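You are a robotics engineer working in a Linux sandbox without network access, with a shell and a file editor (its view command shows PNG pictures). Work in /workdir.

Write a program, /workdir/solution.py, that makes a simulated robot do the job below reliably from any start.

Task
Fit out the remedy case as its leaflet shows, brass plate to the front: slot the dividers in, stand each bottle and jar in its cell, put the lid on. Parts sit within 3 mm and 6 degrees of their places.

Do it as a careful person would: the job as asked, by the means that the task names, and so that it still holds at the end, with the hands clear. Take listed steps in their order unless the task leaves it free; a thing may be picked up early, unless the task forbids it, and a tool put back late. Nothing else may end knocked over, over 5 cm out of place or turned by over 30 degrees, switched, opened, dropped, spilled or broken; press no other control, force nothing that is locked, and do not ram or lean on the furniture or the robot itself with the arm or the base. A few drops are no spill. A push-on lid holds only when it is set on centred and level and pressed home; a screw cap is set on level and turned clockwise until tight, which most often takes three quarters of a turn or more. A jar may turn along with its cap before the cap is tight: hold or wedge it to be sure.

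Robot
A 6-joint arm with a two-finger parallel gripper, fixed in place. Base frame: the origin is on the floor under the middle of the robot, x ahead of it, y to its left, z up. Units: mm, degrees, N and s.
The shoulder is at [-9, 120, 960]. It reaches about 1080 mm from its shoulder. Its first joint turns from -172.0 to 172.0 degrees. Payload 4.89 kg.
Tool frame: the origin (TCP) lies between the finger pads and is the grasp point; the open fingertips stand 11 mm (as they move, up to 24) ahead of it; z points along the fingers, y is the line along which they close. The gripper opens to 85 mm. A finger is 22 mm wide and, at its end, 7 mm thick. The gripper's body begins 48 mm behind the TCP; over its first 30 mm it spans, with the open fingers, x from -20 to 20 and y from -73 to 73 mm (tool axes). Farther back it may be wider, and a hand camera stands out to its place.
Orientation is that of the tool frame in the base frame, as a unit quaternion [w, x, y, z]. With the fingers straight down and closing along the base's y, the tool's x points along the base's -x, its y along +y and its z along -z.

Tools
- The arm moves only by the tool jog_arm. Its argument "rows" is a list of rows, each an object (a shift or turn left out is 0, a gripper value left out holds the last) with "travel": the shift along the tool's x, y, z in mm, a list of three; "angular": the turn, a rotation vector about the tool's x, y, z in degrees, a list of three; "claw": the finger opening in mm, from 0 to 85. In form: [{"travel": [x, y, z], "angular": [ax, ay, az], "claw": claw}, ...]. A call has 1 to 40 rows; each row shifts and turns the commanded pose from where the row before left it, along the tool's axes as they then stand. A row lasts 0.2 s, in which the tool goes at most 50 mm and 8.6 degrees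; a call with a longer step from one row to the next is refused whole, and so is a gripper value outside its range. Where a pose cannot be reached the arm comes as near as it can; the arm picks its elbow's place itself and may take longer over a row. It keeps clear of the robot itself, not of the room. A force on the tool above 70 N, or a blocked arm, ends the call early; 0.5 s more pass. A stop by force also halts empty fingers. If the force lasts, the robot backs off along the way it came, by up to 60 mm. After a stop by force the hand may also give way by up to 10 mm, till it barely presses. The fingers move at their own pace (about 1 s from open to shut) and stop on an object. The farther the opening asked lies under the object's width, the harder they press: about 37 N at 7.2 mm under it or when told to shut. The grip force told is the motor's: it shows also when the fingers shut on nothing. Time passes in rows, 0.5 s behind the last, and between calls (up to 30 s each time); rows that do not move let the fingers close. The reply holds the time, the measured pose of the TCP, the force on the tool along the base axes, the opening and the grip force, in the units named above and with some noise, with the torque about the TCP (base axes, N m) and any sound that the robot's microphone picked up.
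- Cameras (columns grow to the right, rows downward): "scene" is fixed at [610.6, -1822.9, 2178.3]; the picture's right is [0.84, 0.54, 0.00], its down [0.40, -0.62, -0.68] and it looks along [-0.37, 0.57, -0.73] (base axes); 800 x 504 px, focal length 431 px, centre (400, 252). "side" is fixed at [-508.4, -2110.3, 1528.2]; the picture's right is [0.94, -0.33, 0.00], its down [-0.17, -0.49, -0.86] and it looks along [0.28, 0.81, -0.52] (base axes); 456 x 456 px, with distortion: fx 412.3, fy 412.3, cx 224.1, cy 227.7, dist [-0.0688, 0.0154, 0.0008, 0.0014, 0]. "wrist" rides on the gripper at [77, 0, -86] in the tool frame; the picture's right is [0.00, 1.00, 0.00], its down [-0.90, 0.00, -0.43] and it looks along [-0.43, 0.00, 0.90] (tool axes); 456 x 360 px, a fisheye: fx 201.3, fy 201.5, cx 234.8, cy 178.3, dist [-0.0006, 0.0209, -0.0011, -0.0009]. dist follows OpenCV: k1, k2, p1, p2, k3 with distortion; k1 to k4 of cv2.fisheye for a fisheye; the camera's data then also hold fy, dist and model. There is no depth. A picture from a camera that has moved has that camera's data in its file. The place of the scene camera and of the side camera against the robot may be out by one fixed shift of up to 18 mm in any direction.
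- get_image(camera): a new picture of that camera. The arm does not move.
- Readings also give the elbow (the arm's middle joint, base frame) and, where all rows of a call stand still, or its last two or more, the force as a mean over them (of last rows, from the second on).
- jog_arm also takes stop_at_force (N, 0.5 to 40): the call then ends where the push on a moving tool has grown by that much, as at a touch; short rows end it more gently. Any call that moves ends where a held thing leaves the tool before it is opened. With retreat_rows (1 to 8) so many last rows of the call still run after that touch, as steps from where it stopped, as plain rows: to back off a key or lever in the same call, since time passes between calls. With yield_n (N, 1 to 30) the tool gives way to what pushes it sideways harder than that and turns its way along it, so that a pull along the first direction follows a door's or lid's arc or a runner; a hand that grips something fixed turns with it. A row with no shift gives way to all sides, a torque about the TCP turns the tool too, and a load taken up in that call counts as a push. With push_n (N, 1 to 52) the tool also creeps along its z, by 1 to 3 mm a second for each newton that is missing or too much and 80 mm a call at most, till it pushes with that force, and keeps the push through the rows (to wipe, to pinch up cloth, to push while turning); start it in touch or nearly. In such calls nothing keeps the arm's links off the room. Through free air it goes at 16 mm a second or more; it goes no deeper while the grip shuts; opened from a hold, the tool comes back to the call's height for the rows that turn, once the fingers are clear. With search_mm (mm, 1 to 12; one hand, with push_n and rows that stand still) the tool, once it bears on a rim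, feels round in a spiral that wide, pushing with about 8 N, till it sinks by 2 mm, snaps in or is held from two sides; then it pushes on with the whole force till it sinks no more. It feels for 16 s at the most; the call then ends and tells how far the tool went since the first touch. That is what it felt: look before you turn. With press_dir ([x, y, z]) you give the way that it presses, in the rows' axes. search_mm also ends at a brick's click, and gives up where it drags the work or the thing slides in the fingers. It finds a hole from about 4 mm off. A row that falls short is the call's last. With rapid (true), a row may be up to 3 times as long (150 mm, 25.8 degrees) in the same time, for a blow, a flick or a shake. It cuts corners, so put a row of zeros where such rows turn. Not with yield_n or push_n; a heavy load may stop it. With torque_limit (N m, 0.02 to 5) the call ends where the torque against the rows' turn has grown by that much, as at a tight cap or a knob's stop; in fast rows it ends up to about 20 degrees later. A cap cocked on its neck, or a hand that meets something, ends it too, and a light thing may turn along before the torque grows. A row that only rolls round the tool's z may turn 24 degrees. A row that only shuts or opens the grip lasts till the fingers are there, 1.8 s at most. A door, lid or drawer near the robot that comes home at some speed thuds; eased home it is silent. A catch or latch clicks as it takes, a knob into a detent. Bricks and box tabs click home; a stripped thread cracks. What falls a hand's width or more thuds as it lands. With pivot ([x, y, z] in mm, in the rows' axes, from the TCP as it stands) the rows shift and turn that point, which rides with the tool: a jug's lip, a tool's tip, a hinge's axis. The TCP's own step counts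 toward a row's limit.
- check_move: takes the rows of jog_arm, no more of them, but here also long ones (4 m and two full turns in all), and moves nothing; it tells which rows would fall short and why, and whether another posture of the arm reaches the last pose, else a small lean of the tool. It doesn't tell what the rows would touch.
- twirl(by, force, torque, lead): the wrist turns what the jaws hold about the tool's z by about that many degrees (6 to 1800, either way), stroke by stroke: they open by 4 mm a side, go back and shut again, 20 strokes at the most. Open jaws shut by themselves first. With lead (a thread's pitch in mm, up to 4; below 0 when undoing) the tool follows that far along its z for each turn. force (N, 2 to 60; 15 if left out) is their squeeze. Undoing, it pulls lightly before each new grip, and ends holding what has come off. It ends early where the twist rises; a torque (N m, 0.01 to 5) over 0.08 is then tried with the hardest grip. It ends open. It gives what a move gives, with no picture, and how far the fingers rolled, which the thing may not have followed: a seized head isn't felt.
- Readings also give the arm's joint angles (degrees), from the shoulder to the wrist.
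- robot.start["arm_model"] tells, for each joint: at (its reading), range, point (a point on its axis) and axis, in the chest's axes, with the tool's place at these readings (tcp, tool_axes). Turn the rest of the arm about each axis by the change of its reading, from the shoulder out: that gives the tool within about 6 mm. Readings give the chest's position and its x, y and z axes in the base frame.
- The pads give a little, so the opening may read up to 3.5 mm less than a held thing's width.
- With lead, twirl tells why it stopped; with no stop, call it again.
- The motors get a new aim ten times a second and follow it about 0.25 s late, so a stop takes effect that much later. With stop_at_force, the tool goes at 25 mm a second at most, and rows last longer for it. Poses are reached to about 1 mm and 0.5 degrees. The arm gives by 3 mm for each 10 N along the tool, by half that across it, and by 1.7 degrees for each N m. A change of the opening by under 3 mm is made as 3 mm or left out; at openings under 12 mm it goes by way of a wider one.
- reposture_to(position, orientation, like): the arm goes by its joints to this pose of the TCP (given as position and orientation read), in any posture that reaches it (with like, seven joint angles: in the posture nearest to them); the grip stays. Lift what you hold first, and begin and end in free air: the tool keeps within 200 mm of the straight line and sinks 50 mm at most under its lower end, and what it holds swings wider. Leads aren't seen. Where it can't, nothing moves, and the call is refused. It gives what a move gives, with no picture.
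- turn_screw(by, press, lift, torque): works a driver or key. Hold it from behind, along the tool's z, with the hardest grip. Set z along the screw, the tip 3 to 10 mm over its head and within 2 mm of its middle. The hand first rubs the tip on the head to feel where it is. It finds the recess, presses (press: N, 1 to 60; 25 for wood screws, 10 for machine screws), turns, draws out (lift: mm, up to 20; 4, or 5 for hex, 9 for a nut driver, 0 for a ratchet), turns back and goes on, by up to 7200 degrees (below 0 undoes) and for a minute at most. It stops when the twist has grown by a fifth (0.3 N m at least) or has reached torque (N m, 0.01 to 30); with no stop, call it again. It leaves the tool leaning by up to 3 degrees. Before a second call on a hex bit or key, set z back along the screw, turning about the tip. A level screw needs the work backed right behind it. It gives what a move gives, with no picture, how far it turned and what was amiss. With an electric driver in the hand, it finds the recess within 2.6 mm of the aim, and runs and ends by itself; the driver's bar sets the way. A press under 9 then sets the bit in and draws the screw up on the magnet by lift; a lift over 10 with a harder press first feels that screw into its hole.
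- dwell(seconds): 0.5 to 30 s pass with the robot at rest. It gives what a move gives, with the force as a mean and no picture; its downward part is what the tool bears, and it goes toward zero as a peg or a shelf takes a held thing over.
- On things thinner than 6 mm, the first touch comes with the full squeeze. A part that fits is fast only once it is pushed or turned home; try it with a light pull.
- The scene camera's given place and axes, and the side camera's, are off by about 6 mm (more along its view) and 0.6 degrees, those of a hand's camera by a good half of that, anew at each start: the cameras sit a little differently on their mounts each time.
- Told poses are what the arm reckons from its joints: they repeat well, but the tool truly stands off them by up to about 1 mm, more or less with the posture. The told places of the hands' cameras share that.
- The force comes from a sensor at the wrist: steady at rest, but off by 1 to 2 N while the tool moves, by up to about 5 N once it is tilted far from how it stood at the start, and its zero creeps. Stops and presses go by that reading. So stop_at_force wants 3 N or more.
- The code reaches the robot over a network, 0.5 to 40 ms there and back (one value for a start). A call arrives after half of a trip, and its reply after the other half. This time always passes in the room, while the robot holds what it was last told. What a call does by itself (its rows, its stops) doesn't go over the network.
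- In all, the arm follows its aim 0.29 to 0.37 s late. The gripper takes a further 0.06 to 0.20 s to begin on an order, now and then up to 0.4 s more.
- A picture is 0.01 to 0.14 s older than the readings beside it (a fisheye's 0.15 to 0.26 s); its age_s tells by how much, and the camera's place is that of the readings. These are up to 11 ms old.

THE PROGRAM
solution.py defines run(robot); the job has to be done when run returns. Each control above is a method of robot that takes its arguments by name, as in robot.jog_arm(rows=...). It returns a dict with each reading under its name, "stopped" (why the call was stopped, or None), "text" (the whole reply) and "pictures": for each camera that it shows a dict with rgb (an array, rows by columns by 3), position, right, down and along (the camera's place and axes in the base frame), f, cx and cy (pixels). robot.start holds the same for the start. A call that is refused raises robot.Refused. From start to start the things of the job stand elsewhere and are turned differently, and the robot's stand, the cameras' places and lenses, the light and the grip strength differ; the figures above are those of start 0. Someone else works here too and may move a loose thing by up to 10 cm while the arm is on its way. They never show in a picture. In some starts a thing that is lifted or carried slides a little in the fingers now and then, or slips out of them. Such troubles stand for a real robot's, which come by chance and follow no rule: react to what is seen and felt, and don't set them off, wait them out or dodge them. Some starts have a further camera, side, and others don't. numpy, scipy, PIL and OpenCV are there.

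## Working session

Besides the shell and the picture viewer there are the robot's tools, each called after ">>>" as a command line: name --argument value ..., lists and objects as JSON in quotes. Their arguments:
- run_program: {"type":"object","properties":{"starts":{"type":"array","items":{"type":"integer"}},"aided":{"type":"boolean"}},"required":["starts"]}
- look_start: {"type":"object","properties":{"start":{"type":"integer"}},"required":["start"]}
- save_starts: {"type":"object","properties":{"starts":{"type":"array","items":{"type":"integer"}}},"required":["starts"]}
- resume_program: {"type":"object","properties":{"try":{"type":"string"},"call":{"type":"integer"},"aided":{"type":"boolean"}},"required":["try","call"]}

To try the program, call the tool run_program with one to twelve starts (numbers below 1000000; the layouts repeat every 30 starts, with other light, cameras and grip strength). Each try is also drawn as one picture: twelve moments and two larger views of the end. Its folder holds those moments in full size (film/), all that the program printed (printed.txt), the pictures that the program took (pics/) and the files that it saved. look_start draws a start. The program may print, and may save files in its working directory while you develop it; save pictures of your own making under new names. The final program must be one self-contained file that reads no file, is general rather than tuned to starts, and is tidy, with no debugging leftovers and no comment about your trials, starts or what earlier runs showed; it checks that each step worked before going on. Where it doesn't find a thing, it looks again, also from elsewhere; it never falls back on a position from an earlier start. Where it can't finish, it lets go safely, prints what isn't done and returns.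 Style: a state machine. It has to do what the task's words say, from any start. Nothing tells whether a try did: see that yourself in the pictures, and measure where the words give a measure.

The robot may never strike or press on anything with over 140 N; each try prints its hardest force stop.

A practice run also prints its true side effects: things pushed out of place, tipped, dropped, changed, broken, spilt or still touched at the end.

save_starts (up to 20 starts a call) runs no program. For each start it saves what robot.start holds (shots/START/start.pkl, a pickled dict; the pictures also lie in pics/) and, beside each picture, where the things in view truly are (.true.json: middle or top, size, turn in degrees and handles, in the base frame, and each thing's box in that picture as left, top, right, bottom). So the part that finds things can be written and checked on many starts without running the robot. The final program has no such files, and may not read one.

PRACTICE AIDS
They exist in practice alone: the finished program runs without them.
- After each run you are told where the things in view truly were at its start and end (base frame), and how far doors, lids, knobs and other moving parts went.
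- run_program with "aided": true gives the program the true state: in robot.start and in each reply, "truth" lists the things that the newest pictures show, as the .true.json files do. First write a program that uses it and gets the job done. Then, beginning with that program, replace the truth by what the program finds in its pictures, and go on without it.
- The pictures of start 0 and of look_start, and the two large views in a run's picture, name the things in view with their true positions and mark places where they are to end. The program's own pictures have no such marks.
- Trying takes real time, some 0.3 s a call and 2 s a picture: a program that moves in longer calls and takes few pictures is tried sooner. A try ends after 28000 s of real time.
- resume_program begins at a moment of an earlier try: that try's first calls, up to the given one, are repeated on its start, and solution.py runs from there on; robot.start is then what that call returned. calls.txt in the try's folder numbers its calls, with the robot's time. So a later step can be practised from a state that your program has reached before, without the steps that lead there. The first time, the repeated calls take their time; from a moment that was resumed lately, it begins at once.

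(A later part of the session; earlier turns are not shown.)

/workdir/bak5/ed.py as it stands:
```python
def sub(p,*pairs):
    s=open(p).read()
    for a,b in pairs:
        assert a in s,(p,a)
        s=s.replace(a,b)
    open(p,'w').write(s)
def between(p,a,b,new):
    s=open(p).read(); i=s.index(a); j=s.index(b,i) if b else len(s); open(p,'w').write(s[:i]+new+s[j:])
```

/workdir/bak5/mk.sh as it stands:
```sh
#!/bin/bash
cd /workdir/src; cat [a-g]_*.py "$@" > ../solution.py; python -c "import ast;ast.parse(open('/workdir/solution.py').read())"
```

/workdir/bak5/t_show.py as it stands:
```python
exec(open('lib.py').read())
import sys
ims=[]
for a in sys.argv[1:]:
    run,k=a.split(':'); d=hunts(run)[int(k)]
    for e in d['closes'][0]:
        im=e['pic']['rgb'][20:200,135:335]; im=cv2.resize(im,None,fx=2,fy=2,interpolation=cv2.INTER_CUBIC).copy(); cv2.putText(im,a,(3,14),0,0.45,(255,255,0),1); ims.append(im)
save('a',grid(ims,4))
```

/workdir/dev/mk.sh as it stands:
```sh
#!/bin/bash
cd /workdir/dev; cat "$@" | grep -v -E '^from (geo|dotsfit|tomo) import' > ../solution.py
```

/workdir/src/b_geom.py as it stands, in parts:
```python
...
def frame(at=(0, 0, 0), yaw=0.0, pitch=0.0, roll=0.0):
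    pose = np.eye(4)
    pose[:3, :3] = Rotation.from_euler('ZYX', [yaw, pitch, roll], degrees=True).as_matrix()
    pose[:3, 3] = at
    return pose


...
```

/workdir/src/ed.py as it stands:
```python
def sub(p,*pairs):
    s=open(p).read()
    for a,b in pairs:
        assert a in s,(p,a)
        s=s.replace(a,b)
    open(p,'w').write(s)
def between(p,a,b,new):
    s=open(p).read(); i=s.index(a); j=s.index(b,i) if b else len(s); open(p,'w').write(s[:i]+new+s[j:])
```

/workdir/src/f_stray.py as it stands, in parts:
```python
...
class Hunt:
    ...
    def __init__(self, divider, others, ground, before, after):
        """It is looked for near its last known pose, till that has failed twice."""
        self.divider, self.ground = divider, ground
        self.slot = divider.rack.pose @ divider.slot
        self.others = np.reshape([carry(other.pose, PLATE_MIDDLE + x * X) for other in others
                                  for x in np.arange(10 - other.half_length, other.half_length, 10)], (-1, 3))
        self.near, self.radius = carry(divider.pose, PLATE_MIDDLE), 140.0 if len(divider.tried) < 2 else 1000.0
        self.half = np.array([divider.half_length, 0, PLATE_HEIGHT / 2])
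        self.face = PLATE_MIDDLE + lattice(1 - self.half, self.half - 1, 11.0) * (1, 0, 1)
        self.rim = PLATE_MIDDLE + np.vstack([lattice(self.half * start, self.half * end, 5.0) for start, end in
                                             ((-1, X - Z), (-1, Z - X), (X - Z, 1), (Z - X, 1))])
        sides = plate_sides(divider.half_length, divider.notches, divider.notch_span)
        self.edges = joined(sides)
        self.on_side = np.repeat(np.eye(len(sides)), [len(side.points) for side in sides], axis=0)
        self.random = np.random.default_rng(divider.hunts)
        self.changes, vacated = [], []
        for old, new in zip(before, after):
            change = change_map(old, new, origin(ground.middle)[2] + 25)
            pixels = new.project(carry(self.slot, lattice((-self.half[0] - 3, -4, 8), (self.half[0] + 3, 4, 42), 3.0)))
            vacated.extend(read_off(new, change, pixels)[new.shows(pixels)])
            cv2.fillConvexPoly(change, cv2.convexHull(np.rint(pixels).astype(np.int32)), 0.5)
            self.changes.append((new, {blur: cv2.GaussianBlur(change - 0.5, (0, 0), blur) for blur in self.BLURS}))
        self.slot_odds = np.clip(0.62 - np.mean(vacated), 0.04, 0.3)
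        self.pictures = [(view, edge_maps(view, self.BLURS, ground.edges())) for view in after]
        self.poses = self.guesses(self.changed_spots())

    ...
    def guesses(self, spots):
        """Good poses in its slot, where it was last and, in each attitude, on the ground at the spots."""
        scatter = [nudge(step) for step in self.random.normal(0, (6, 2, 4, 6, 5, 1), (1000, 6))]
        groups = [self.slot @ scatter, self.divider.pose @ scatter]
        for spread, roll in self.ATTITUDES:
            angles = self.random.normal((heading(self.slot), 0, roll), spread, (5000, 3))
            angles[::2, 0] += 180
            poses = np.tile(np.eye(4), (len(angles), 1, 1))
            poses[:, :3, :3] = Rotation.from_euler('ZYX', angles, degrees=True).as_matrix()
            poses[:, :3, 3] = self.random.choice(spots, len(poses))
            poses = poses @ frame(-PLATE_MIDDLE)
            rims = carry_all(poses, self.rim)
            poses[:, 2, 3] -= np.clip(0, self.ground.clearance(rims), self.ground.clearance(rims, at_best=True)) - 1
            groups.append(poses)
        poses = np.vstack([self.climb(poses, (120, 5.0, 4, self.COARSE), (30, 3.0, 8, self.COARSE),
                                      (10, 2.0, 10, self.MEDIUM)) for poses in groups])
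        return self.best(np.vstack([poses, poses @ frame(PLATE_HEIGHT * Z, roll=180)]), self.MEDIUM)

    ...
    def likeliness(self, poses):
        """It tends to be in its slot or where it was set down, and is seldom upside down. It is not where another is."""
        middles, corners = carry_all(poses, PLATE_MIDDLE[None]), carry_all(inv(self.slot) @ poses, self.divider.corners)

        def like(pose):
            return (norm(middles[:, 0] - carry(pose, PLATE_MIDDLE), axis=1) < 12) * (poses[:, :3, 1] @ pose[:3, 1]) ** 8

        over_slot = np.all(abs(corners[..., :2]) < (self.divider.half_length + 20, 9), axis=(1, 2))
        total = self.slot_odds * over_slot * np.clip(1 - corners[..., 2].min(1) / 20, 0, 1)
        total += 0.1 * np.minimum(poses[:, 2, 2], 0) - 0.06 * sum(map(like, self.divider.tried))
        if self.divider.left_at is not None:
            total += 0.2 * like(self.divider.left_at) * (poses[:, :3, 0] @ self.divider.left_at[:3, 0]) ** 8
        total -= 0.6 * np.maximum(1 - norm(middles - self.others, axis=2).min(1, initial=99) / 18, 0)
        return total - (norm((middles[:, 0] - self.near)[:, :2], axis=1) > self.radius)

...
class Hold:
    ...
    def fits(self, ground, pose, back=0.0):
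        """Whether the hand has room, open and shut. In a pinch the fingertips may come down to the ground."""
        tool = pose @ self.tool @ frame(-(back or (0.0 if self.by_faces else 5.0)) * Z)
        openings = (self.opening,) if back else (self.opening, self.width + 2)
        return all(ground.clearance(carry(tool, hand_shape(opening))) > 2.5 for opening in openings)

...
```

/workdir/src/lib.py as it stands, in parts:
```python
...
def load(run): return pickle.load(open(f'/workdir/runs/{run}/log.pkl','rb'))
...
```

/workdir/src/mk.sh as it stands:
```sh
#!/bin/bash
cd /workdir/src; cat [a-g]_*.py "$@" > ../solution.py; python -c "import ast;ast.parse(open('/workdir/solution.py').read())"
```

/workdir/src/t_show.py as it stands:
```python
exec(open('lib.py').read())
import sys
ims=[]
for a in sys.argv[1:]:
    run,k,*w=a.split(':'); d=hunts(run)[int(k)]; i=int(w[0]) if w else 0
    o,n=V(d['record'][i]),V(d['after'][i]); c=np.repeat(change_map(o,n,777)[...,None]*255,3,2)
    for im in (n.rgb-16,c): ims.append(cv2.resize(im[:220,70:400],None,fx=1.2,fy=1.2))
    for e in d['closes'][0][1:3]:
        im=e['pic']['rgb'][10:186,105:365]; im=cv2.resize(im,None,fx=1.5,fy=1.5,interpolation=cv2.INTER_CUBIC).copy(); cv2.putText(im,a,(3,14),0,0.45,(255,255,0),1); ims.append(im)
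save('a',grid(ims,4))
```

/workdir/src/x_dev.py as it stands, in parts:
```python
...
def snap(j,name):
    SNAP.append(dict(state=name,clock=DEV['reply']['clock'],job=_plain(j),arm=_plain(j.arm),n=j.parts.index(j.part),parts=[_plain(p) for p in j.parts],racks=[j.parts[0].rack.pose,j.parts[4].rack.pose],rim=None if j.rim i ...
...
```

>>> run_program --starts '[92,108,97,100]' --aided true

```text
start 92: the program ran to its end; ended at 692 s after 499 calls; force stops 0; side effects: none; picture: runs/025_start92/film.png
truly, at the start (base frame, mm): short divider middle [747.0, 302.0, 775.0], turned -98.0 degrees; short divider middle [742.0, 263.0, 775.0], turned -98.0 degrees; short divider middle [736.0, 223.0, 775.0], turned -98.0 degrees; short divider middle [731.0, 183.0, 775.0], turned -98.0 degrees; long divider middle [831.0, 230.0, 775.0], turned -98.0 degrees; hawthorn tincture bottle middle [518.0, -142.0, 791.0], turned -14.0 degrees; valerian tincture bottle middle [595.0, 262.0, 791.0], turned -98.0 degrees; arnica tincture bottle middle [589.0, -272.0, 791.0], turned -98.0 degrees; thyme tincture bottle middle [638.0, 165.0, 791.0], turned -98.0 degrees; yarrow tincture bottle middle [517.0, -323.0, 791.0], turned -98.0 degrees; corked violet jar middle [607.0, 351.0, 792.0], turned -98.0 degrees; corked marigold jar middle [586.0, -332.0, 792.0], turned -98.0 degrees; corked sage jar middle [533.0, -204.0, 792.0], turned -98.0 degrees; corked rose jar middle [582.0, 198.0, 792.0], turned -98.0 degrees; corked linden jar middle [590.0, -196.0, 792.0], turned 29.0 degrees; case lid middle [726.0, -265.0, 796.0], turned -98.0 degrees
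truly, at the end (base frame, mm): short divider middle [747.0, 302.0, 775.0], turned -98.0 degrees; short divider middle [742.0, 263.0, 775.0], turned -98.0 degrees; short divider middle [736.0, 223.0, 775.0], turned -98.0 degrees; short divider middle [567.0, -27.0, 754.0], turned -173.0 degrees; long divider middle [831.0, 230.0, 775.0], turned -98.0 degrees; hawthorn tincture bottle middle [518.0, -142.0, 791.0], turned -14.0 degrees; valerian tincture bottle middle [595.0, 262.0, 791.0], turned -98.0 degrees; arnica tincture bottle middle [589.0, -272.0, 791.0], turned -98.0 degrees; thyme tincture bottle middle [638.0, 165.0, 791.0], turned -98.0 degrees; yarrow tincture bottle middle [517.0, -323.0, 791.0], turned -98.0 degrees; corked violet jar middle [607.0, 351.0, 792.0], turned -98.0 degrees; corked marigold jar middle [586.0, -332.0, 792.0], turned -98.0 degrees; corked sage jar middle [533.0, -204.0, 792.0], turned -98.0 degrees; corked rose jar middle [582.0, 198.0, 792.0], turned -98.0 degrees; corked linden jar middle [590.0, -196.0, 792.0], turned 29.0 degrees; case lid middle [726.0, -265.0, 796.0], turned -98.0 degrees
- | - | - | - | - | - | - | - | - | - | - | - | - | - | -

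start 108: the program ran to its end; ended at 698 s after 486 calls; force stops 0; side effects: none; picture: runs/025_start108/film.png
truly, at the start (base frame, mm): short divider middle [663.0, 617.0, 775.0], turned -77.0 degrees; short divider middle [672.0, 578.0, 775.0], turned -77.0 degrees; short divider middle [681.0, 539.0, 775.0], turned -77.0 degrees; short divider middle [690.0, 500.0, 775.0], turned -77.0 degrees; long divider middle [767.0, 579.0, 775.0], turned -77.0 degrees; hawthorn tincture bottle middle [625.0, 125.0, 791.0], turned -77.0 degrees; valerian tincture bottle middle [535.0, 525.0, 791.0], turned -77.0 degrees; arnica tincture bottle middle [720.0, 24.0, 791.0], turned -77.0 degrees; thyme tincture bottle middle [610.0, 450.0, 791.0], turned -77.0 degrees; yarrow tincture bottle middle [671.0, -49.0, 791.0], turned -77.0 degrees; corked violet jar middle [515.0, 612.0, 792.0], turned -77.0 degrees; corked marigold jar middle [728.0, -33.0, 792.0], turned -139.0 degrees; corked sage jar middle [643.0, 67.0, 792.0], turned -77.0 degrees; corked rose jar middle [546.0, 460.0, 792.0], turned -77.0 degrees; corked linden jar middle [693.0, 91.0, 792.0], turned 169.0 degrees; case lid middle [846.0, 79.0, 796.0], turned -77.0 degrees
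truly, at the end (base frame, mm): short divider middle [663.0, 617.0, 775.0], turned -77.0 degrees; short divider middle [672.0, 578.0, 775.0], turned -77.0 degrees; short divider middle [681.0, 539.0, 775.0], turned -77.0 degrees; short divider middle [608.0, 243.0, 772.0], turned 148.0 degrees; long divider middle [767.0, 579.0, 775.0], turned -77.0 degrees; hawthorn tincture bottle middle [625.0, 125.0, 791.0], turned -77.0 degrees; valerian tincture bottle middle [535.0, 525.0, 791.0], turned -77.0 degrees; arnica tincture bottle middle [720.0, 24.0, 791.0], turned -77.0 degrees; thyme tincture bottle middle [610.0, 450.0, 791.0], turned -77.0 degrees; yarrow tincture bottle middle [671.0, -49.0, 791.0], turned -77.0 degrees; corked violet jar middle [515.0, 612.0, 792.0], turned -77.0 degrees; corked marigold jar middle [728.0, -33.0, 792.0], turned -139.0 degrees; corked sage jar middle [643.0, 67.0, 792.0], turned -77.0 degrees; corked rose jar middle [546.0, 460.0, 792.0], turned -77.0 degrees; corked linden jar middle [693.0, 91.0, 792.0], turned 169.0 degrees; case lid middle [846.0, 79.0, 796.0], turned -77.0 degrees
v0 dz-0.1 0>0 f2 | v1 dz0.2 0>0 f0 | v2 dz1.1 0>0 f1 | v0 dz-1.3 0>0 f1 | v1 dz0.4 0>0 f2 | v2 dz0.7 0>0 f2 | the part slipped out of the fingers

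start 97: the program ran to its end; ended at 263 s after 198 calls; force stops 0; side effects: none; picture: runs/025_start97/film.png
truly, at the start (base frame, mm): short divider middle [703.0, 460.0, 775.0], turned -82.0 degrees; short divider middle [709.0, 421.0, 775.0], turned -82.0 degrees; short divider middle [715.0, 381.0, 775.0], turned -82.0 degrees; short divider middle [721.0, 342.0, 775.0], turned -82.0 degrees; long divider middle [804.0, 415.0, 775.0], turned -82.0 degrees; hawthorn tincture bottle middle [623.0, -26.0, 791.0], turned -82.0 degrees; valerian tincture bottle middle [568.0, 380.0, 791.0], turned -82.0 degrees; arnica tincture bottle middle [710.0, -135.0, 791.0], turned -82.0 degrees; thyme tincture bottle middle [636.0, 299.0, 791.0], turned -82.0 degrees; yarrow tincture bottle middle [654.0, -204.0, 791.0], turned -82.0 degrees; corked violet jar middle [555.0, 469.0, 792.0], turned -82.0 degrees; corked marigold jar middle [707.0, -192.0, 792.0], turned 58.0 degrees; corked sage jar middle [637.0, -85.0, 792.0], turned -82.0 degrees; corked rose jar middle [573.0, 315.0, 792.0], turned -82.0 degrees; corked linden jar middle [707.0, -63.0, 792.0], turned -148.0 degrees; case lid middle [840.0, -91.0, 796.0], turned -82.0 degrees
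truly, at the end (base frame, mm): short divider middle [703.0, 460.0, 775.0], turned -82.0 degrees; short divider middle [709.0, 421.0, 775.0], turned -82.0 degrees; short divider middle [715.0, 381.0, 775.0], turned -82.0 degrees; short divider middle [621.0, 91.0, 754.0], turned -157.0 degrees; long divider middle [804.0, 415.0, 775.0], turned -82.0 degrees; hawthorn tincture bottle middle [623.0, -26.0, 791.0], turned -82.0 degrees; valerian tincture bottle middle [568.0, 380.0, 791.0], turned -82.0 degrees; arnica tincture bottle middle [710.0, -135.0, 791.0], turned -82.0 degrees; thyme tincture bottle middle [636.0, 299.0, 791.0], turned -82.0 degrees; yarrow tincture bottle middle [654.0, -204.0, 791.0], turned -82.0 degrees; corked violet jar middle [555.0, 469.0, 792.0], turned -82.0 degrees; corked marigold jar middle [707.0, -192.0, 792.0], turned 58.0 degrees; corked sage jar middle [637.0, -85.0, 792.0], turned -82.0 degrees; corked rose jar middle [573.0, 315.0, 792.0], turned -82.0 degrees; corked linden jar middle [707.0, -63.0, 792.0], turned -148.0 degrees; case lid middle [840.0, -91.0, 796.0], turned -82.0 degrees
v0 dz0.7 0>0 f-0 | the part slipped out of the fingers

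start 100: the program ran to its end; ended at 584 s after 419 calls; force stops 0; side effects: none; picture: runs/025_start100/film.png
truly, at the start (base frame, mm): short divider middle [555.0, 624.0, 775.0], turned -76.0 degrees; short divider middle [565.0, 585.0, 775.0], turned -76.0 degrees; short divider middle [575.0, 546.0, 775.0], turned -76.0 degrees; short divider middle [584.0, 508.0, 775.0], turned -76.0 degrees; long divider middle [660.0, 589.0, 775.0], turned -76.0 degrees; hawthorn tincture bottle middle [525.0, 132.0, 791.0], turned -76.0 degrees; valerian tincture bottle middle [429.0, 530.0, 791.0], turned -76.0 degrees; arnica tincture bottle middle [622.0, 32.0, 791.0], turned -76.0 degrees; thyme tincture bottle middle [505.0, 456.0, 791.0], turned -76.0 degrees; yarrow tincture bottle middle [574.0, -42.0, 791.0], turned -76.0 degrees; corked violet jar middle [407.0, 618.0, 792.0], turned -76.0 degrees; corked marigold jar middle [642.0, -25.0, 792.0], turned -76.0 degrees; corked sage jar middle [544.0, 75.0, 792.0], turned -76.0 degrees; corked rose jar middle [440.0, 466.0, 792.0], turned -76.0 degrees; corked linden jar middle [600.0, 120.0, 792.0], turned -76.0 degrees; case lid middle [747.0, 90.0, 796.0], turned -76.0 degrees
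truly, at the end (base frame, mm): short divider middle [555.0, 624.0, 775.0], turned -76.0 degrees; short divider middle [565.0, 585.0, 775.0], turned -76.0 degrees; short divider middle [575.0, 546.0, 775.0], turned -76.0 degrees; short divider middle [500.0, 304.0, 754.0], turned -150.0 degrees; long divider middle [660.0, 589.0, 775.0], turned -76.0 degrees; hawthorn tincture bottle middle [525.0, 132.0, 791.0], turned -76.0 degrees; valerian tincture bottle middle [429.0, 530.0, 791.0], turned -76.0 degrees; arnica tincture bottle middle [622.0, 32.0, 791.0], turned -76.0 degrees; thyme tincture bottle middle [505.0, 456.0, 791.0], turned -76.0 degrees; yarrow tincture bottle middle [574.0, -42.0, 791.0], turned -76.0 degrees; corked violet jar middle [407.0, 618.0, 792.0], turned -76.0 degrees; corked marigold jar middle [642.0, -25.0, 792.0], turned -76.0 degrees; corked sage jar middle [544.0, 75.0, 792.0], turned -76.0 degrees; corked rose jar middle [440.0, 466.0, 792.0], turned -76.0 degrees; corked linden jar middle [600.0, 120.0, 792.0], turned -76.0 degrees; case lid middle [747.0, 90.0, 796.0], turned -76.0 degrees
v0 dz-0.6 0>0 f0 | v1 dz0.0 0>0 f-1 | v2 dz0.4 0>0 f-0 | v0 dz-0.3 0>0 f-0 | v1 dz0.8 90>90 f10 | - | the fingers shut to 28 mm
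```

```bash
cd /workdir/runs; grep plan 025_start92/dev.txt | head -5; grep plan 025_start100/dev.txt | head -14; grep -c check_move 025_start92/calls.txt; sed -n 130,175p 025_start92/calls.txt | awk '{printf "%s ", substr($4,1,1)}'; cd ../src; python - <<'E'
exec(open('lib.py').read())
S=pickle.load(open('/workdir/runs/025_start92/snap.pkl','rb'))
for s in [s for s in S if s['state']=='fetch'][:4]: print(s['clock'],(inv(s['job']['case'])@s['parts'][s['n']]['pose'])[:3].ravel())
E
```

```text
   plan w 81.0 85.0 at [-0. -1. 19.] cost 2.9 lean 60 30 twist 149 30 to [-100.  -40.    8.] up 0.0
   plan w 81.0 85.0 at [-0. -2. 20.] cost 2.0 lean 0 0 twist 5 5 to [-100.  -40.    8.] up 0.0
   plan w 81.0 85.0 at [-0. -2. 20.] cost 2.0 lean 0 0 twist 5 5 to [-100.  -40.    8.] up 0.0
   plan w 81.0 85.0 at [-0. -2. 20.] cost 2.0 lean 0 0 twist 5 5 to [-100.  -40.    8.] up 0.0
   plan w 81.0 85.0 at [-0. -2. 20.] cost 2.0 lean 0 0 twist 5 5 to [-100.  -40.    8.] up 0.0
   plan w 81.0 85.0 at [-0. -1. 19.] cost 2.9 lean 60 30 twist 155 32 to [-100.  -40.    8.] up 0.0
   plan w 81.0 85.0 at [ 0.  3. 11.] cost 3.9 lean 30 60 twist 32 154 to [-100.    0.   20.] up 1.0
   plan w 81.0 85.0 at [-0. -1. 19.] cost 2.9 lean 60 30 twist 155 32 to [-100.  -40.    8.] up 0.0
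   plan w 81.0 85.0 at [ 0.  3. 11.] cost 3.9 lean 30 60 twist 32 154 to [-100.    0.   20.] up 1.0
   plan w 81.0 85.0 at [-0. -1. 19.] cost 2.9 lean 60 30 twist 155 32 to [-100.  -40.    8.] up 0.0
   plan w 81.0 85.0 at [ 0.  3. 11.] cost 3.9 lean 30 60 twist 32 154 to [-100.    0.   20.] up 1.0
   plan w 81.0 85.0 at [-0. -1. 19.] cost 2.9 lean 60 30 twist 154 32 to [-100.  -40.    8.] up 0.0
   plan w 81.0 85.0 at [ 0.  3. 11.] cost 3.9 lean 30 60 twist 32 154 to [-100.    0.   20.] up 1.0
   plan w 81.0 85.0 at [-0. -1. 19.] cost 2.9 lean 60 30 twist 155 32 to [-100.  -40.    8.] up 0.0
   plan w 81.0 85.0 at [ 0.  3. 11.] cost 3.9 lean 30 60 twist 32 154 to [-100.    0.   20.] up 1.0
   plan w 40.0 52.0 at [10. -2. 20.] cost 0.2 lean 0 0 twist 63 29 to [-100.   -0.    8.] up 0.0
137
g g c c c j j j j j j j c j c j j j j j c j c j g g c c c j j j j j j j c j c j j j j j c j 107.5 [   0.71    0.71   -0.   -100.04   -0.71    0.71    0.      0.9     0.      0.      1.      0.07]
152.9 [  0.     0.    -1.   -79.68  -1.     0.    -0.   -39.3    0.     1.     0.     0.99]
152.9 [  0.     0.    -1.   -79.68  -1.     0.    -0.   -39.3    0.     1.     0.     0.99]
189.3 [  0.     0.    -1.   -78.27  -1.     0.    -0.   -39.97   0.     1.     0.     0.99]
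```

```bash
cd /workdir/src; python t_show.py 024_start92:2:0 024_start92:3:1
```

```text
(no output)
```

View /workdir/v/a.png

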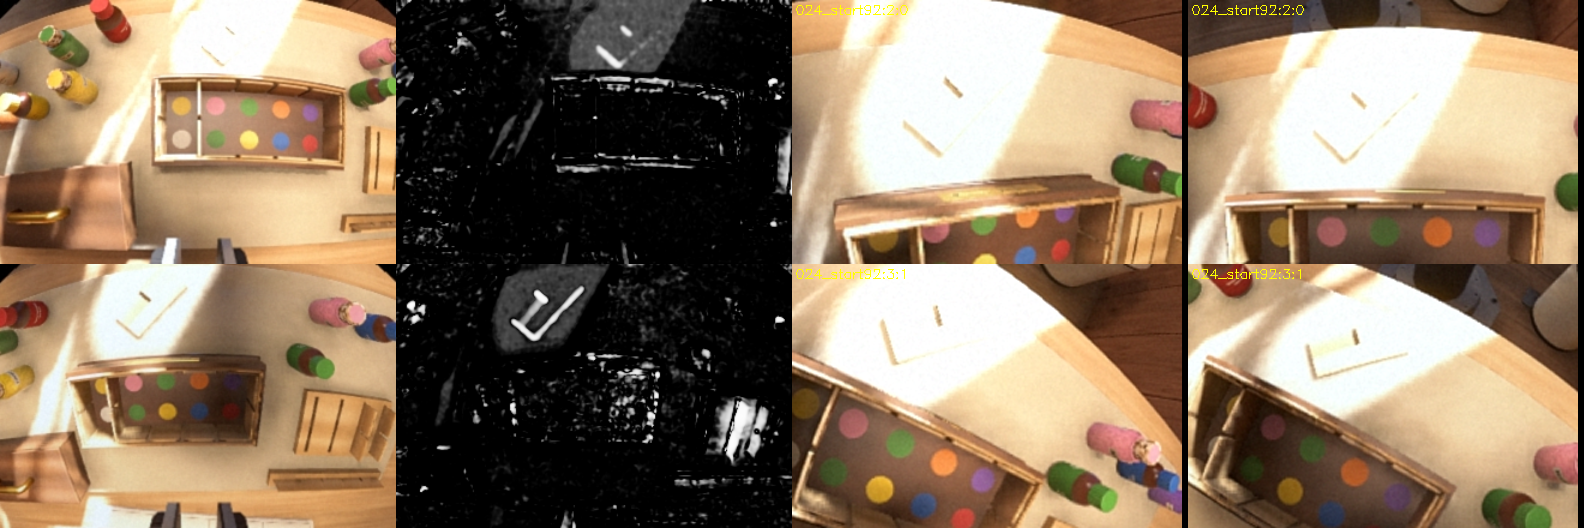

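```bash
cd /workdir/src; python - <<'E'
from ed import *
sub('f_stray.py',('''        if self.divider.left_at is not None:
            total += 0.2 * like(self.divider.left_at) * (poses[:, :3, 0] @ self.divider.left_at[:3, 0]) ** 8
''','''        total += 0.2 * sum(like(pose) * (poses[:, :3, 0] @ pose[:3, 0]) ** 8 for pose in self.left_at)
'''),
('''        groups = [self.slot @ scatter, self.divider.pose @ scatter]
''','''        groups = [pose @ scatter for pose in (self.slot, self.divider.pose, *self.left_at[1:])]
'''),
('''        self.slot = divider.rack.pose @ divider.slot
''','''        self.slot, left = divider.rack.pose @ divider.slot, divider.left_at
        self.left_at = [] if left is None else [left @ frame(roll=roll) for roll in (0, 90, -90) if left[2, 2] > 0.9 or not roll]
'''),
('It tends to be in its slot or where it was set down, and is seldom upside down. It is not where another is.','It tends to be in its slot, or where it was set down or fell over; seldom upside down, never inside another.'),
('(0.0 if self.by_faces else 5.0)','(0.0 if self.by_faces else 6.0)'))
E
cat t_mine.py | head -40; cat more_cases.txt | tail -3 | cut -c1-300
```

```text
import sys
exec(open('lib.py').read())
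cv2.setNumThreads(1)
def cases():
    ids=list(range(37))
    for run in sorted(glob.glob('/workdir/runs/019*')): run=run.split('/')[-1]; ids+=[(run,k) for k in range(len(hunts(run)))]
    for r,ks in {100:[0,1,2,3,4,5,6,7,9,10,11,12,13,17],102:[0,1,2],105:range(7),106:[0,1,2,3,4],94:range(11),99:range(7)}.items(): ids+=[(f'021_start{r}',k) for k in ks]
    ids+=eval(open('more_cases.txt').read())
    return ids
def key(i): return f'/workdir/dev/pool_{i if isinstance(i,int) else i[0]+"_"+str(i[1])}.pkl'
def setup(i):
    if isinstance(i,int): d=drop(i); d['closes']=[d['close']]
    else: d=hunts(i[0])[i[1]]
    part,others,G=scene(d); part.tried=[]
    return d,part,others,G
def truth(d,part,others):
    k='short' if part.half_length<50 else 'long'; slot=carry(part.rack.pose@part.slot,20*Z)
    ts=[t for e in d['after']+sum(d['closes'],[]) for t in things(e['truth']) if k in t['name']]
    old=[t for e in d['record'] for t in things(e['truth']) if 'divider' in t['name'] and norm(slot-t['centre'])>6]
    ts=[t for t in ts if all(norm(carry(o,20*Z)-t['centre'])>5 or t['tilt']>12 for o in others) and all(norm(np.subtract(o['centre'],t['centre']))>4 for o in old)]
    others+=[frame(np.array(t['centre'])-20*Z) for t in old]
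    return ts[-1] if ts else None
def errs(P,h,t):
    z=carry_all(P,block(np.eye(4),(h,1.5),40))[...,2]
    return abs(np.c_[carry_all(P,20*Z[None])[:,0]-t['centre'],z.min(1)-t['foot_top_z'][0],z.max(1)-t['foot_top_z'][1]]).max(1)
def distinct(P,n,h):
    C=np.sort(carry_all(P,block(np.eye(4),(h,0),40)),axis=1).reshape(len(P),-1); keep=[]
    for k in range(len(P)):
        if all(abs(C[k]-C[j]).max()>6 for j in keep): keep.append(k)
    return P[keep[:n]]
def one(i):
    d,part,others,G=setup(i); h=part.half_length; t=truth(d,part,others)
    if t is None: return str(i)+' no truth'
    part.hunts=SEED
    if norm((carry(part.pose,20*Z)-t['centre'])[:2])>110: part.pose=frame(np.array(t['centre'])+(0,50,0))
    class O: pass
    os_=[]
    for o in others:
        x=O(); x.pose=o; x.half_length=10.5 if abs(o[:3,:3]-np.eye(3)).max()<1e-9 else 100.5 if abs(o[:3,0]@d['case'][:3,1])>.9 else 40.5
        if abs(o[2,3]-d['case'][2,3])>2: os_.append(x)
[('023_start%d'%r,k) for r,ks in {92:[0,1,2,3,4],90:range(8),100:[0,1,5,6,9,11,14,15,16,17,18,19],101:range(6),105:range(4),97:range(8)}.items() for k in ks if k<len(hunts('023_start%d'%r))]
```

```bash
cd /workdir/src; ./mk.sh x_dev.py x_drop.py
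```

```text
(no output)
```

>>> run_program --starts '[103,109,96,92,104,107]' --aided true

```text
start 103: the program ran to its end; ended at 1111 s after 7644 calls; force stops 0; side effects: none; picture: runs/026_start103/film.png
truly, at the start (base frame, mm): short divider middle [838.0, 455.0, 775.0], turned -86.0 degrees; short divider middle [841.0, 416.0, 775.0], turned -86.0 degrees; short divider middle [844.0, 376.0, 775.0], turned -86.0 degrees; short divider middle [847.0, 336.0, 775.0], turned -86.0 degrees; long divider middle [935.0, 403.0, 775.0], turned -86.0 degrees; hawthorn tincture bottle middle [724.0, -25.0, 791.0], turned -86.0 degrees; valerian tincture bottle middle [698.0, 385.0, 791.0], turned -86.0 degrees; arnica tincture bottle middle [803.0, -139.0, 791.0], turned -86.0 degrees; thyme tincture bottle middle [760.0, 299.0, 791.0], turned -86.0 degrees; yarrow tincture bottle middle [743.0, -204.0, 791.0], turned -86.0 degrees; corked violet jar middle [691.0, 474.0, 792.0], turned -86.0 degrees; corked marigold jar middle [816.0, -215.0, 792.0], turned 71.0 degrees; corked sage jar middle [734.0, -84.0, 792.0], turned -86.0 degrees; corked rose jar middle [680.0, 330.0, 792.0], turned 128.0 degrees; corked linden jar middle [796.0, -49.0, 792.0], turned -86.0 degrees; case lid middle [936.0, -104.0, 796.0], turned -86.0 degrees
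truly, at the end (base frame, mm): short divider middle [819.0, 203.0, 782.0], turned -86.0 degrees; short divider middle [822.0, 163.0, 782.0], turned -85.0 degrees; short divider middle [826.0, 124.0, 782.0], turned -85.0 degrees; short divider middle [829.0, 84.0, 782.0], turned -85.0 degrees; long divider middle [905.0, 395.0, 761.0], turned -86.0 degrees; hawthorn tincture bottle middle [724.0, -25.0, 791.0], turned -86.0 degrees; valerian tincture bottle middle [698.0, 385.0, 791.0], turned -86.0 degrees; arnica tincture bottle middle [803.0, -139.0, 791.0], turned -86.0 degrees; thyme tincture bottle middle [760.0, 299.0, 791.0], turned -86.0 degrees; yarrow tincture bottle middle [743.0, -204.0, 791.0], turned -86.0 degrees; corked violet jar middle [691.0, 474.0, 792.0], turned -86.0 degrees; corked marigold jar middle [816.0, -215.0, 792.0], turned 71.0 degrees; corked sage jar middle [734.0, -84.0, 792.0], turned -86.0 degrees; corked rose jar middle [680.0, 330.0, 792.0], turned 128.0 degrees; corked linden jar middle [796.0, -49.0, 792.0], turned -86.0 degrees; case lid middle [936.0, -104.0, 796.0], turned -86.0 degrees
long divider: harness
long divider: the fingers cannot get at it
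long divider: the fingers cannot get at it
long divider: the fingers cannot get at it
long divider: the fingers cannot get at it
long divider: the fingers cannot get at it
long divider: the fingers met something on the way to it
long divider: the fingers shut to 0 mm
long divider: the fingers shut to 0 mm
long divider: the fingers cannot get at it
long divider: the fingers shut to 0 mm
['long divider']

start 109: the program ran to its end; ended at 2007 s after 1429 calls; force stops 0; side effects: none; picture: runs/026_start109/film.png
truly, at the start (base frame, mm): short divider middle [755.0, 290.0, 775.0], turned -96.0 degrees; short divider middle [751.0, 250.0, 775.0], turned -96.0 degrees; short divider middle [746.0, 210.0, 775.0], turned -96.0 degrees; short divider middle [742.0, 171.0, 775.0], turned -96.0 degrees; long divider middle [841.0, 220.0, 775.0], turned -96.0 degrees; hawthorn tincture bottle middle [554.0, -160.0, 791.0], turned -96.0 degrees; valerian tincture bottle middle [625.0, 252.0, 791.0], turned 45.0 degrees; arnica tincture bottle middle [610.0, -288.0, 791.0], turned -96.0 degrees; thyme tincture bottle middle [649.0, 151.0, 791.0], turned -96.0 degrees; yarrow tincture bottle middle [539.0, -340.0, 791.0], turned -96.0 degrees; corked violet jar middle [615.0, 336.0, 792.0], turned -96.0 degrees; corked marigold jar middle [608.0, -348.0, 792.0], turned -96.0 degrees; corked sage jar middle [552.0, -221.0, 792.0], turned -96.0 degrees; corked rose jar middle [592.0, 182.0, 792.0], turned -96.0 degrees; corked linden jar middle [620.0, -198.0, 792.0], turned -96.0 degrees; case lid middle [759.0, -291.0, 796.0], turned -82.0 degrees
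truly, at the end (base frame, mm): short divider middle [692.0, 45.0, 782.0], turned -97.0 degrees; short divider middle [687.0, 6.0, 782.0], turned -97.0 degrees; short divider middle [683.0, -34.0, 782.0], turned -96.0 degrees; short divider middle [679.0, -74.0, 782.0], turned -97.0 degrees; long divider middle [685.0, -14.0, 782.0], turned -97.0 degrees; hawthorn tincture bottle middle [554.0, -160.0, 791.0], turned -96.0 degrees; valerian tincture bottle middle [625.0, 252.0, 791.0], turned 45.0 degrees; arnica tincture bottle middle [610.0, -288.0, 791.0], turned -96.0 degrees; thyme tincture bottle middle [649.0, 151.0, 791.0], turned -96.0 degrees; yarrow tincture bottle middle [539.0, -340.0, 791.0], turned -96.0 degrees; corked violet jar middle [615.0, 336.0, 792.0], turned -96.0 degrees; corked marigold jar middle [608.0, -348.0, 792.0], turned -96.0 degrees; corked sage jar middle [552.0, -221.0, 792.0], turned -96.0 degrees; corked rose jar middle [592.0, 182.0, 792.0], turned -96.0 degrees; corked linden jar middle [620.0, -198.0, 792.0], turned -96.0 degrees; case lid middle [759.0, -291.0, 796.0], turned -82.0 degrees
short divider 1: harness
short divider 1: the part slipped out of the fingers
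short divider 2: harness
short divider 3: harness
short divider 4: harness
long divider: harness
long divider: the fingers shut to 29 mm
long divider: the fingers shut to 29 mm
long divider: the fingers shut to 32 mm
long divider: the fingers shut to 32 mm
[]

start 96: the program ran to its end; ended at 1195 s after 927 calls; force stops 0; side effects: none; picture: runs/026_start96/film.png
truly, at the start (base frame, mm): short divider middle [875.0, 229.0, 775.0], turned -100.0 degrees; short divider middle [868.0, 189.0, 775.0], turned -100.0 degrees; short divider middle [861.0, 150.0, 775.0], turned -100.0 degrees; short divider middle [854.0, 110.0, 775.0], turned -100.0 degrees; long divider middle [956.0, 153.0, 775.0], turned -100.0 degrees; hawthorn tincture bottle middle [645.0, -208.0, 791.0], turned -100.0 degrees; valerian tincture bottle middle [722.0, 195.0, 791.0], turned -100.0 degrees; arnica tincture bottle middle [693.0, -338.0, 791.0], turned -100.0 degrees; thyme tincture bottle middle [760.0, 97.0, 791.0], turned -100.0 degrees; yarrow tincture bottle middle [618.0, -386.0, 791.0], turned -100.0 degrees; corked violet jar middle [754.0, 280.0, 792.0], turned -178.0 degrees; corked marigold jar middle [671.0, -400.0, 792.0], turned -104.0 degrees; corked sage jar middle [639.0, -268.0, 792.0], turned -100.0 degrees; corked rose jar middle [706.0, 132.0, 792.0], turned -100.0 degrees; corked linden jar middle [718.0, -239.0, 792.0], turned 153.0 degrees; case lid middle [830.0, -337.0, 796.0], turned -100.0 degrees
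truly, at the end (base frame, mm): short divider middle [794.0, -12.0, 782.0], turned -100.0 degrees; short divider middle [787.0, -51.0, 782.0], turned -100.0 degrees; short divider middle [781.0, -90.0, 782.0], turned -99.0 degrees; short divider middle [773.0, -130.0, 782.0], turned -99.0 degrees; long divider middle [784.0, -70.0, 782.0], turned -100.0 degrees; hawthorn tincture bottle middle [645.0, -208.0, 791.0], turned -100.0 degrees; valerian tincture bottle middle [722.0, 195.0, 791.0], turned -100.0 degrees; arnica tincture bottle middle [693.0, -338.0, 791.0], turned -100.0 degrees; thyme tincture bottle middle [760.0, 97.0, 791.0], turned -100.0 degrees; yarrow tincture bottle middle [618.0, -386.0, 791.0], turned -100.0 degrees; corked violet jar middle [754.0, 280.0, 792.0], turned -178.0 degrees; corked marigold jar middle [671.0, -400.0, 792.0], turned -104.0 degrees; corked sage jar middle [639.0, -268.0, 792.0], turned -100.0 degrees; corked rose jar middle [705.0, 132.0, 792.0], turned -100.0 degrees; corked linden jar middle [718.0, -239.0, 792.0], turned 153.0 degrees; case lid middle [830.0, -337.0, 796.0], turned -100.0 degrees
short divider 1: harness
short divider 2: harness
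short divider 3: harness
long divider: harness
[]

start 92: the program ran to its end; ended at 508 s after 427 calls; force stops 0; side effects: none; picture: runs/026_start92/film.png
truly, at the start (base frame, mm): short divider middle [747.0, 302.0, 775.0], turned -98.0 degrees; short divider middle [742.0, 263.0, 775.0], turned -98.0 degrees; short divider middle [736.0, 223.0, 775.0], turned -98.0 degrees; short divider middle [731.0, 183.0, 775.0], turned -98.0 degrees; long divider middle [831.0, 230.0, 775.0], turned -98.0 degrees; hawthorn tincture bottle middle [518.0, -142.0, 791.0], turned -14.0 degrees; valerian tincture bottle middle [595.0, 262.0, 791.0], turned -98.0 degrees; arnica tincture bottle middle [589.0, -272.0, 791.0], turned -98.0 degrees; thyme tincture bottle middle [638.0, 165.0, 791.0], turned -98.0 degrees; yarrow tincture bottle middle [517.0, -323.0, 791.0], turned -98.0 degrees; corked violet jar middle [607.0, 351.0, 792.0], turned -98.0 degrees; corked marigold jar middle [586.0, -332.0, 792.0], turned -98.0 degrees; corked sage jar middle [533.0, -204.0, 792.0], turned -98.0 degrees; corked rose jar middle [582.0, 198.0, 792.0], turned -98.0 degrees; corked linden jar middle [590.0, -196.0, 792.0], turned 29.0 degrees; case lid middle [726.0, -265.0, 796.0], turned -98.0 degrees
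truly, at the end (base frame, mm): short divider middle [677.0, 59.0, 782.0], turned -97.0 degrees; short divider middle [672.0, 20.0, 782.0], turned -98.0 degrees; short divider middle [667.0, -20.0, 782.0], turned -97.0 degrees; short divider middle [662.0, -59.0, 782.0], turned -97.0 degrees; long divider middle [669.0, 0.0, 782.0], turned 83.0 degrees; hawthorn tincture bottle middle [518.0, -142.0, 791.0], turned -14.0 degrees; valerian tincture bottle middle [595.0, 262.0, 791.0], turned -98.0 degrees; arnica tincture bottle middle [589.0, -272.0, 791.0], turned -98.0 degrees; thyme tincture bottle middle [638.0, 165.0, 791.0], turned -98.0 degrees; yarrow tincture bottle middle [517.0, -323.0, 791.0], turned -98.0 degrees; corked violet jar middle [607.0, 351.0, 792.0], turned -98.0 degrees; corked marigold jar middle [586.0, -332.0, 792.0], turned -98.0 degrees; corked sage jar middle [533.0, -204.0, 792.0], turned -98.0 degrees; corked rose jar middle [582.0, 198.0, 792.0], turned -98.0 degrees; corked linden jar middle [590.0, -196.0, 792.0], turned 29.0 degrees; case lid middle [726.0, -265.0, 796.0], turned -98.0 degrees
short divider 2: harness
long divider: harness
[]

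start 104: the program ran to its end; ended at 2050 s after 1351 calls; force stops 0; side effects: none; picture: runs/026_start104/film.png
truly, at the start (base frame, mm): short divider middle [734.0, 313.0, 775.0], turned -97.0 degrees; short divider middle [729.0, 274.0, 775.0], turned -97.0 degrees; short divider middle [724.0, 234.0, 775.0], turned -97.0 degrees; short divider middle [719.0, 194.0, 775.0], turned -97.0 degrees; long divider middle [819.0, 243.0, 775.0], turned -97.0 degrees; hawthorn tincture bottle middle [515.0, -137.0, 791.0], turned 17.0 degrees; valerian tincture bottle middle [583.0, 271.0, 791.0], turned -97.0 degrees; arnica tincture bottle middle [585.0, -249.0, 791.0], turned -29.0 degrees; thyme tincture bottle middle [626.0, 175.0, 791.0], turned -97.0 degrees; yarrow tincture bottle middle [511.0, -314.0, 791.0], turned -97.0 degrees; corked violet jar middle [594.0, 361.0, 792.0], turned -97.0 degrees; corked marigold jar middle [581.0, -323.0, 792.0], turned -97.0 degrees; corked sage jar middle [526.0, -195.0, 792.0], turned -97.0 degrees; corked rose jar middle [570.0, 207.0, 792.0], turned -97.0 degrees; corked linden jar middle [594.0, -173.0, 792.0], turned -97.0 degrees; case lid middle [720.0, -254.0, 796.0], turned -97.0 degrees
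truly, at the end (base frame, mm): short divider middle [734.0, 313.0, 775.0], turned -97.0 degrees; short divider middle [666.0, 34.0, 764.0], turned -172.0 degrees; short divider middle [658.0, -11.0, 782.0], turned -98.0 degrees; short divider middle [653.0, -50.0, 782.0], turned -97.0 degrees; long divider middle [819.0, 242.0, 775.0], turned -97.0 degrees; hawthorn tincture bottle middle [515.0, -138.0, 791.0], turned 17.0 degrees; valerian tincture bottle middle [583.0, 271.0, 791.0], turned -97.0 degrees; arnica tincture bottle middle [585.0, -249.0, 791.0], turned -29.0 degrees; thyme tincture bottle middle [626.0, 175.0, 791.0], turned -97.0 degrees; yarrow tincture bottle middle [511.0, -314.0, 791.0], turned -97.0 degrees; corked violet jar middle [594.0, 361.0, 792.0], turned -97.0 degrees; corked marigold jar middle [581.0, -323.0, 792.0], turned -97.0 degrees; corked sage jar middle [526.0, -195.0, 792.0], turned -97.0 degrees; corked rose jar middle [570.0, 207.0, 792.0], turned -97.0 degrees; corked linden jar middle [594.0, -173.0, 792.0], turned -97.0 degrees; case lid middle [720.0, -254.0, 796.0], turned -97.0 degrees
short divider 1: harness
short divider 2: harness
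short divider 2: the fingers shut to 33 mm
short divider 2: the fingers shut to 33 mm
short divider 3: harness
short divider 3: the fingers cannot get at it
short divider 3: the fingers cannot get at it
short divider 3: the fingers cannot get at it
short divider 3: the fingers cannot get at it
short divider 3: the fingers cannot get at it
short divider 3: the fingers cannot get at it
short divider 3: the fingers cannot get at it
['short divider 3', 'short divider 4', 'long divider']

start 107: the program ran to its end; ended at 1280 s after 952 calls; force stops 0; side effects: none; picture: runs/026_start107/film.png
truly, at the start (base frame, mm): short divider middle [632.0, 566.0, 775.0], turned -83.0 degrees; short divider middle [637.0, 526.0, 775.0], turned -83.0 degrees; short divider middle [642.0, 487.0, 775.0], turned -83.0 degrees; short divider middle [647.0, 447.0, 775.0], turned -83.0 degrees; long divider middle [732.0, 518.0, 775.0], turned -83.0 degrees; hawthorn tincture bottle middle [540.0, 81.0, 791.0], turned -83.0 degrees; valerian tincture bottle middle [495.0, 489.0, 791.0], turned -83.0 degrees; arnica tincture bottle middle [642.0, -37.0, 791.0], turned 87.0 degrees; thyme tincture bottle middle [561.0, 406.0, 791.0], turned -83.0 degrees; yarrow tincture bottle middle [567.0, -97.0, 791.0], turned -83.0 degrees; corked violet jar middle [466.0, 568.0, 792.0], turned -159.0 degrees; corked marigold jar middle [636.0, -88.0, 792.0], turned -83.0 degrees; corked sage jar middle [552.0, 22.0, 792.0], turned -83.0 degrees; corked rose jar middle [498.0, 424.0, 792.0], turned -83.0 degrees; corked linden jar middle [613.0, 60.0, 792.0], turned -83.0 degrees; case lid middle [755.0, 12.0, 796.0], turned -83.0 degrees
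truly, at the end (base frame, mm): short divider middle [626.0, 313.0, 782.0], turned -84.0 degrees; short divider middle [630.0, 274.0, 782.0], turned -84.0 degrees; short divider middle [634.0, 234.0, 782.0], turned 97.0 degrees; short divider middle [639.0, 195.0, 782.0], turned 97.0 degrees; long divider middle [632.0, 254.0, 782.0], turned -84.0 degrees; hawthorn tincture bottle middle [540.0, 81.0, 791.0], turned -83.0 degrees; valerian tincture bottle middle [496.0, 489.0, 791.0], turned -83.0 degrees; arnica tincture bottle middle [642.0, -37.0, 791.0], turned 87.0 degrees; thyme tincture bottle middle [561.0, 406.0, 791.0], turned -83.0 degrees; yarrow tincture bottle middle [567.0, -97.0, 791.0], turned -83.0 degrees; corked violet jar middle [466.0, 568.0, 792.0], turned -159.0 degrees; corked marigold jar middle [636.0, -88.0, 792.0], turned -83.0 degrees; corked sage jar middle [552.0, 22.0, 792.0], turned -83.0 degrees; corked rose jar middle [498.0, 424.0, 792.0], turned -83.0 degrees; corked linden jar middle [613.0, 60.0, 792.0], turned -83.0 degrees; case lid middle [755.0, 12.0, 796.0], turned -83.0 degrees
short divider 1: harness
short divider 2: harness
short divider 2: out of reach, approached as far as the arm can
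short divider 3: harness
long divider: harness
[]
```

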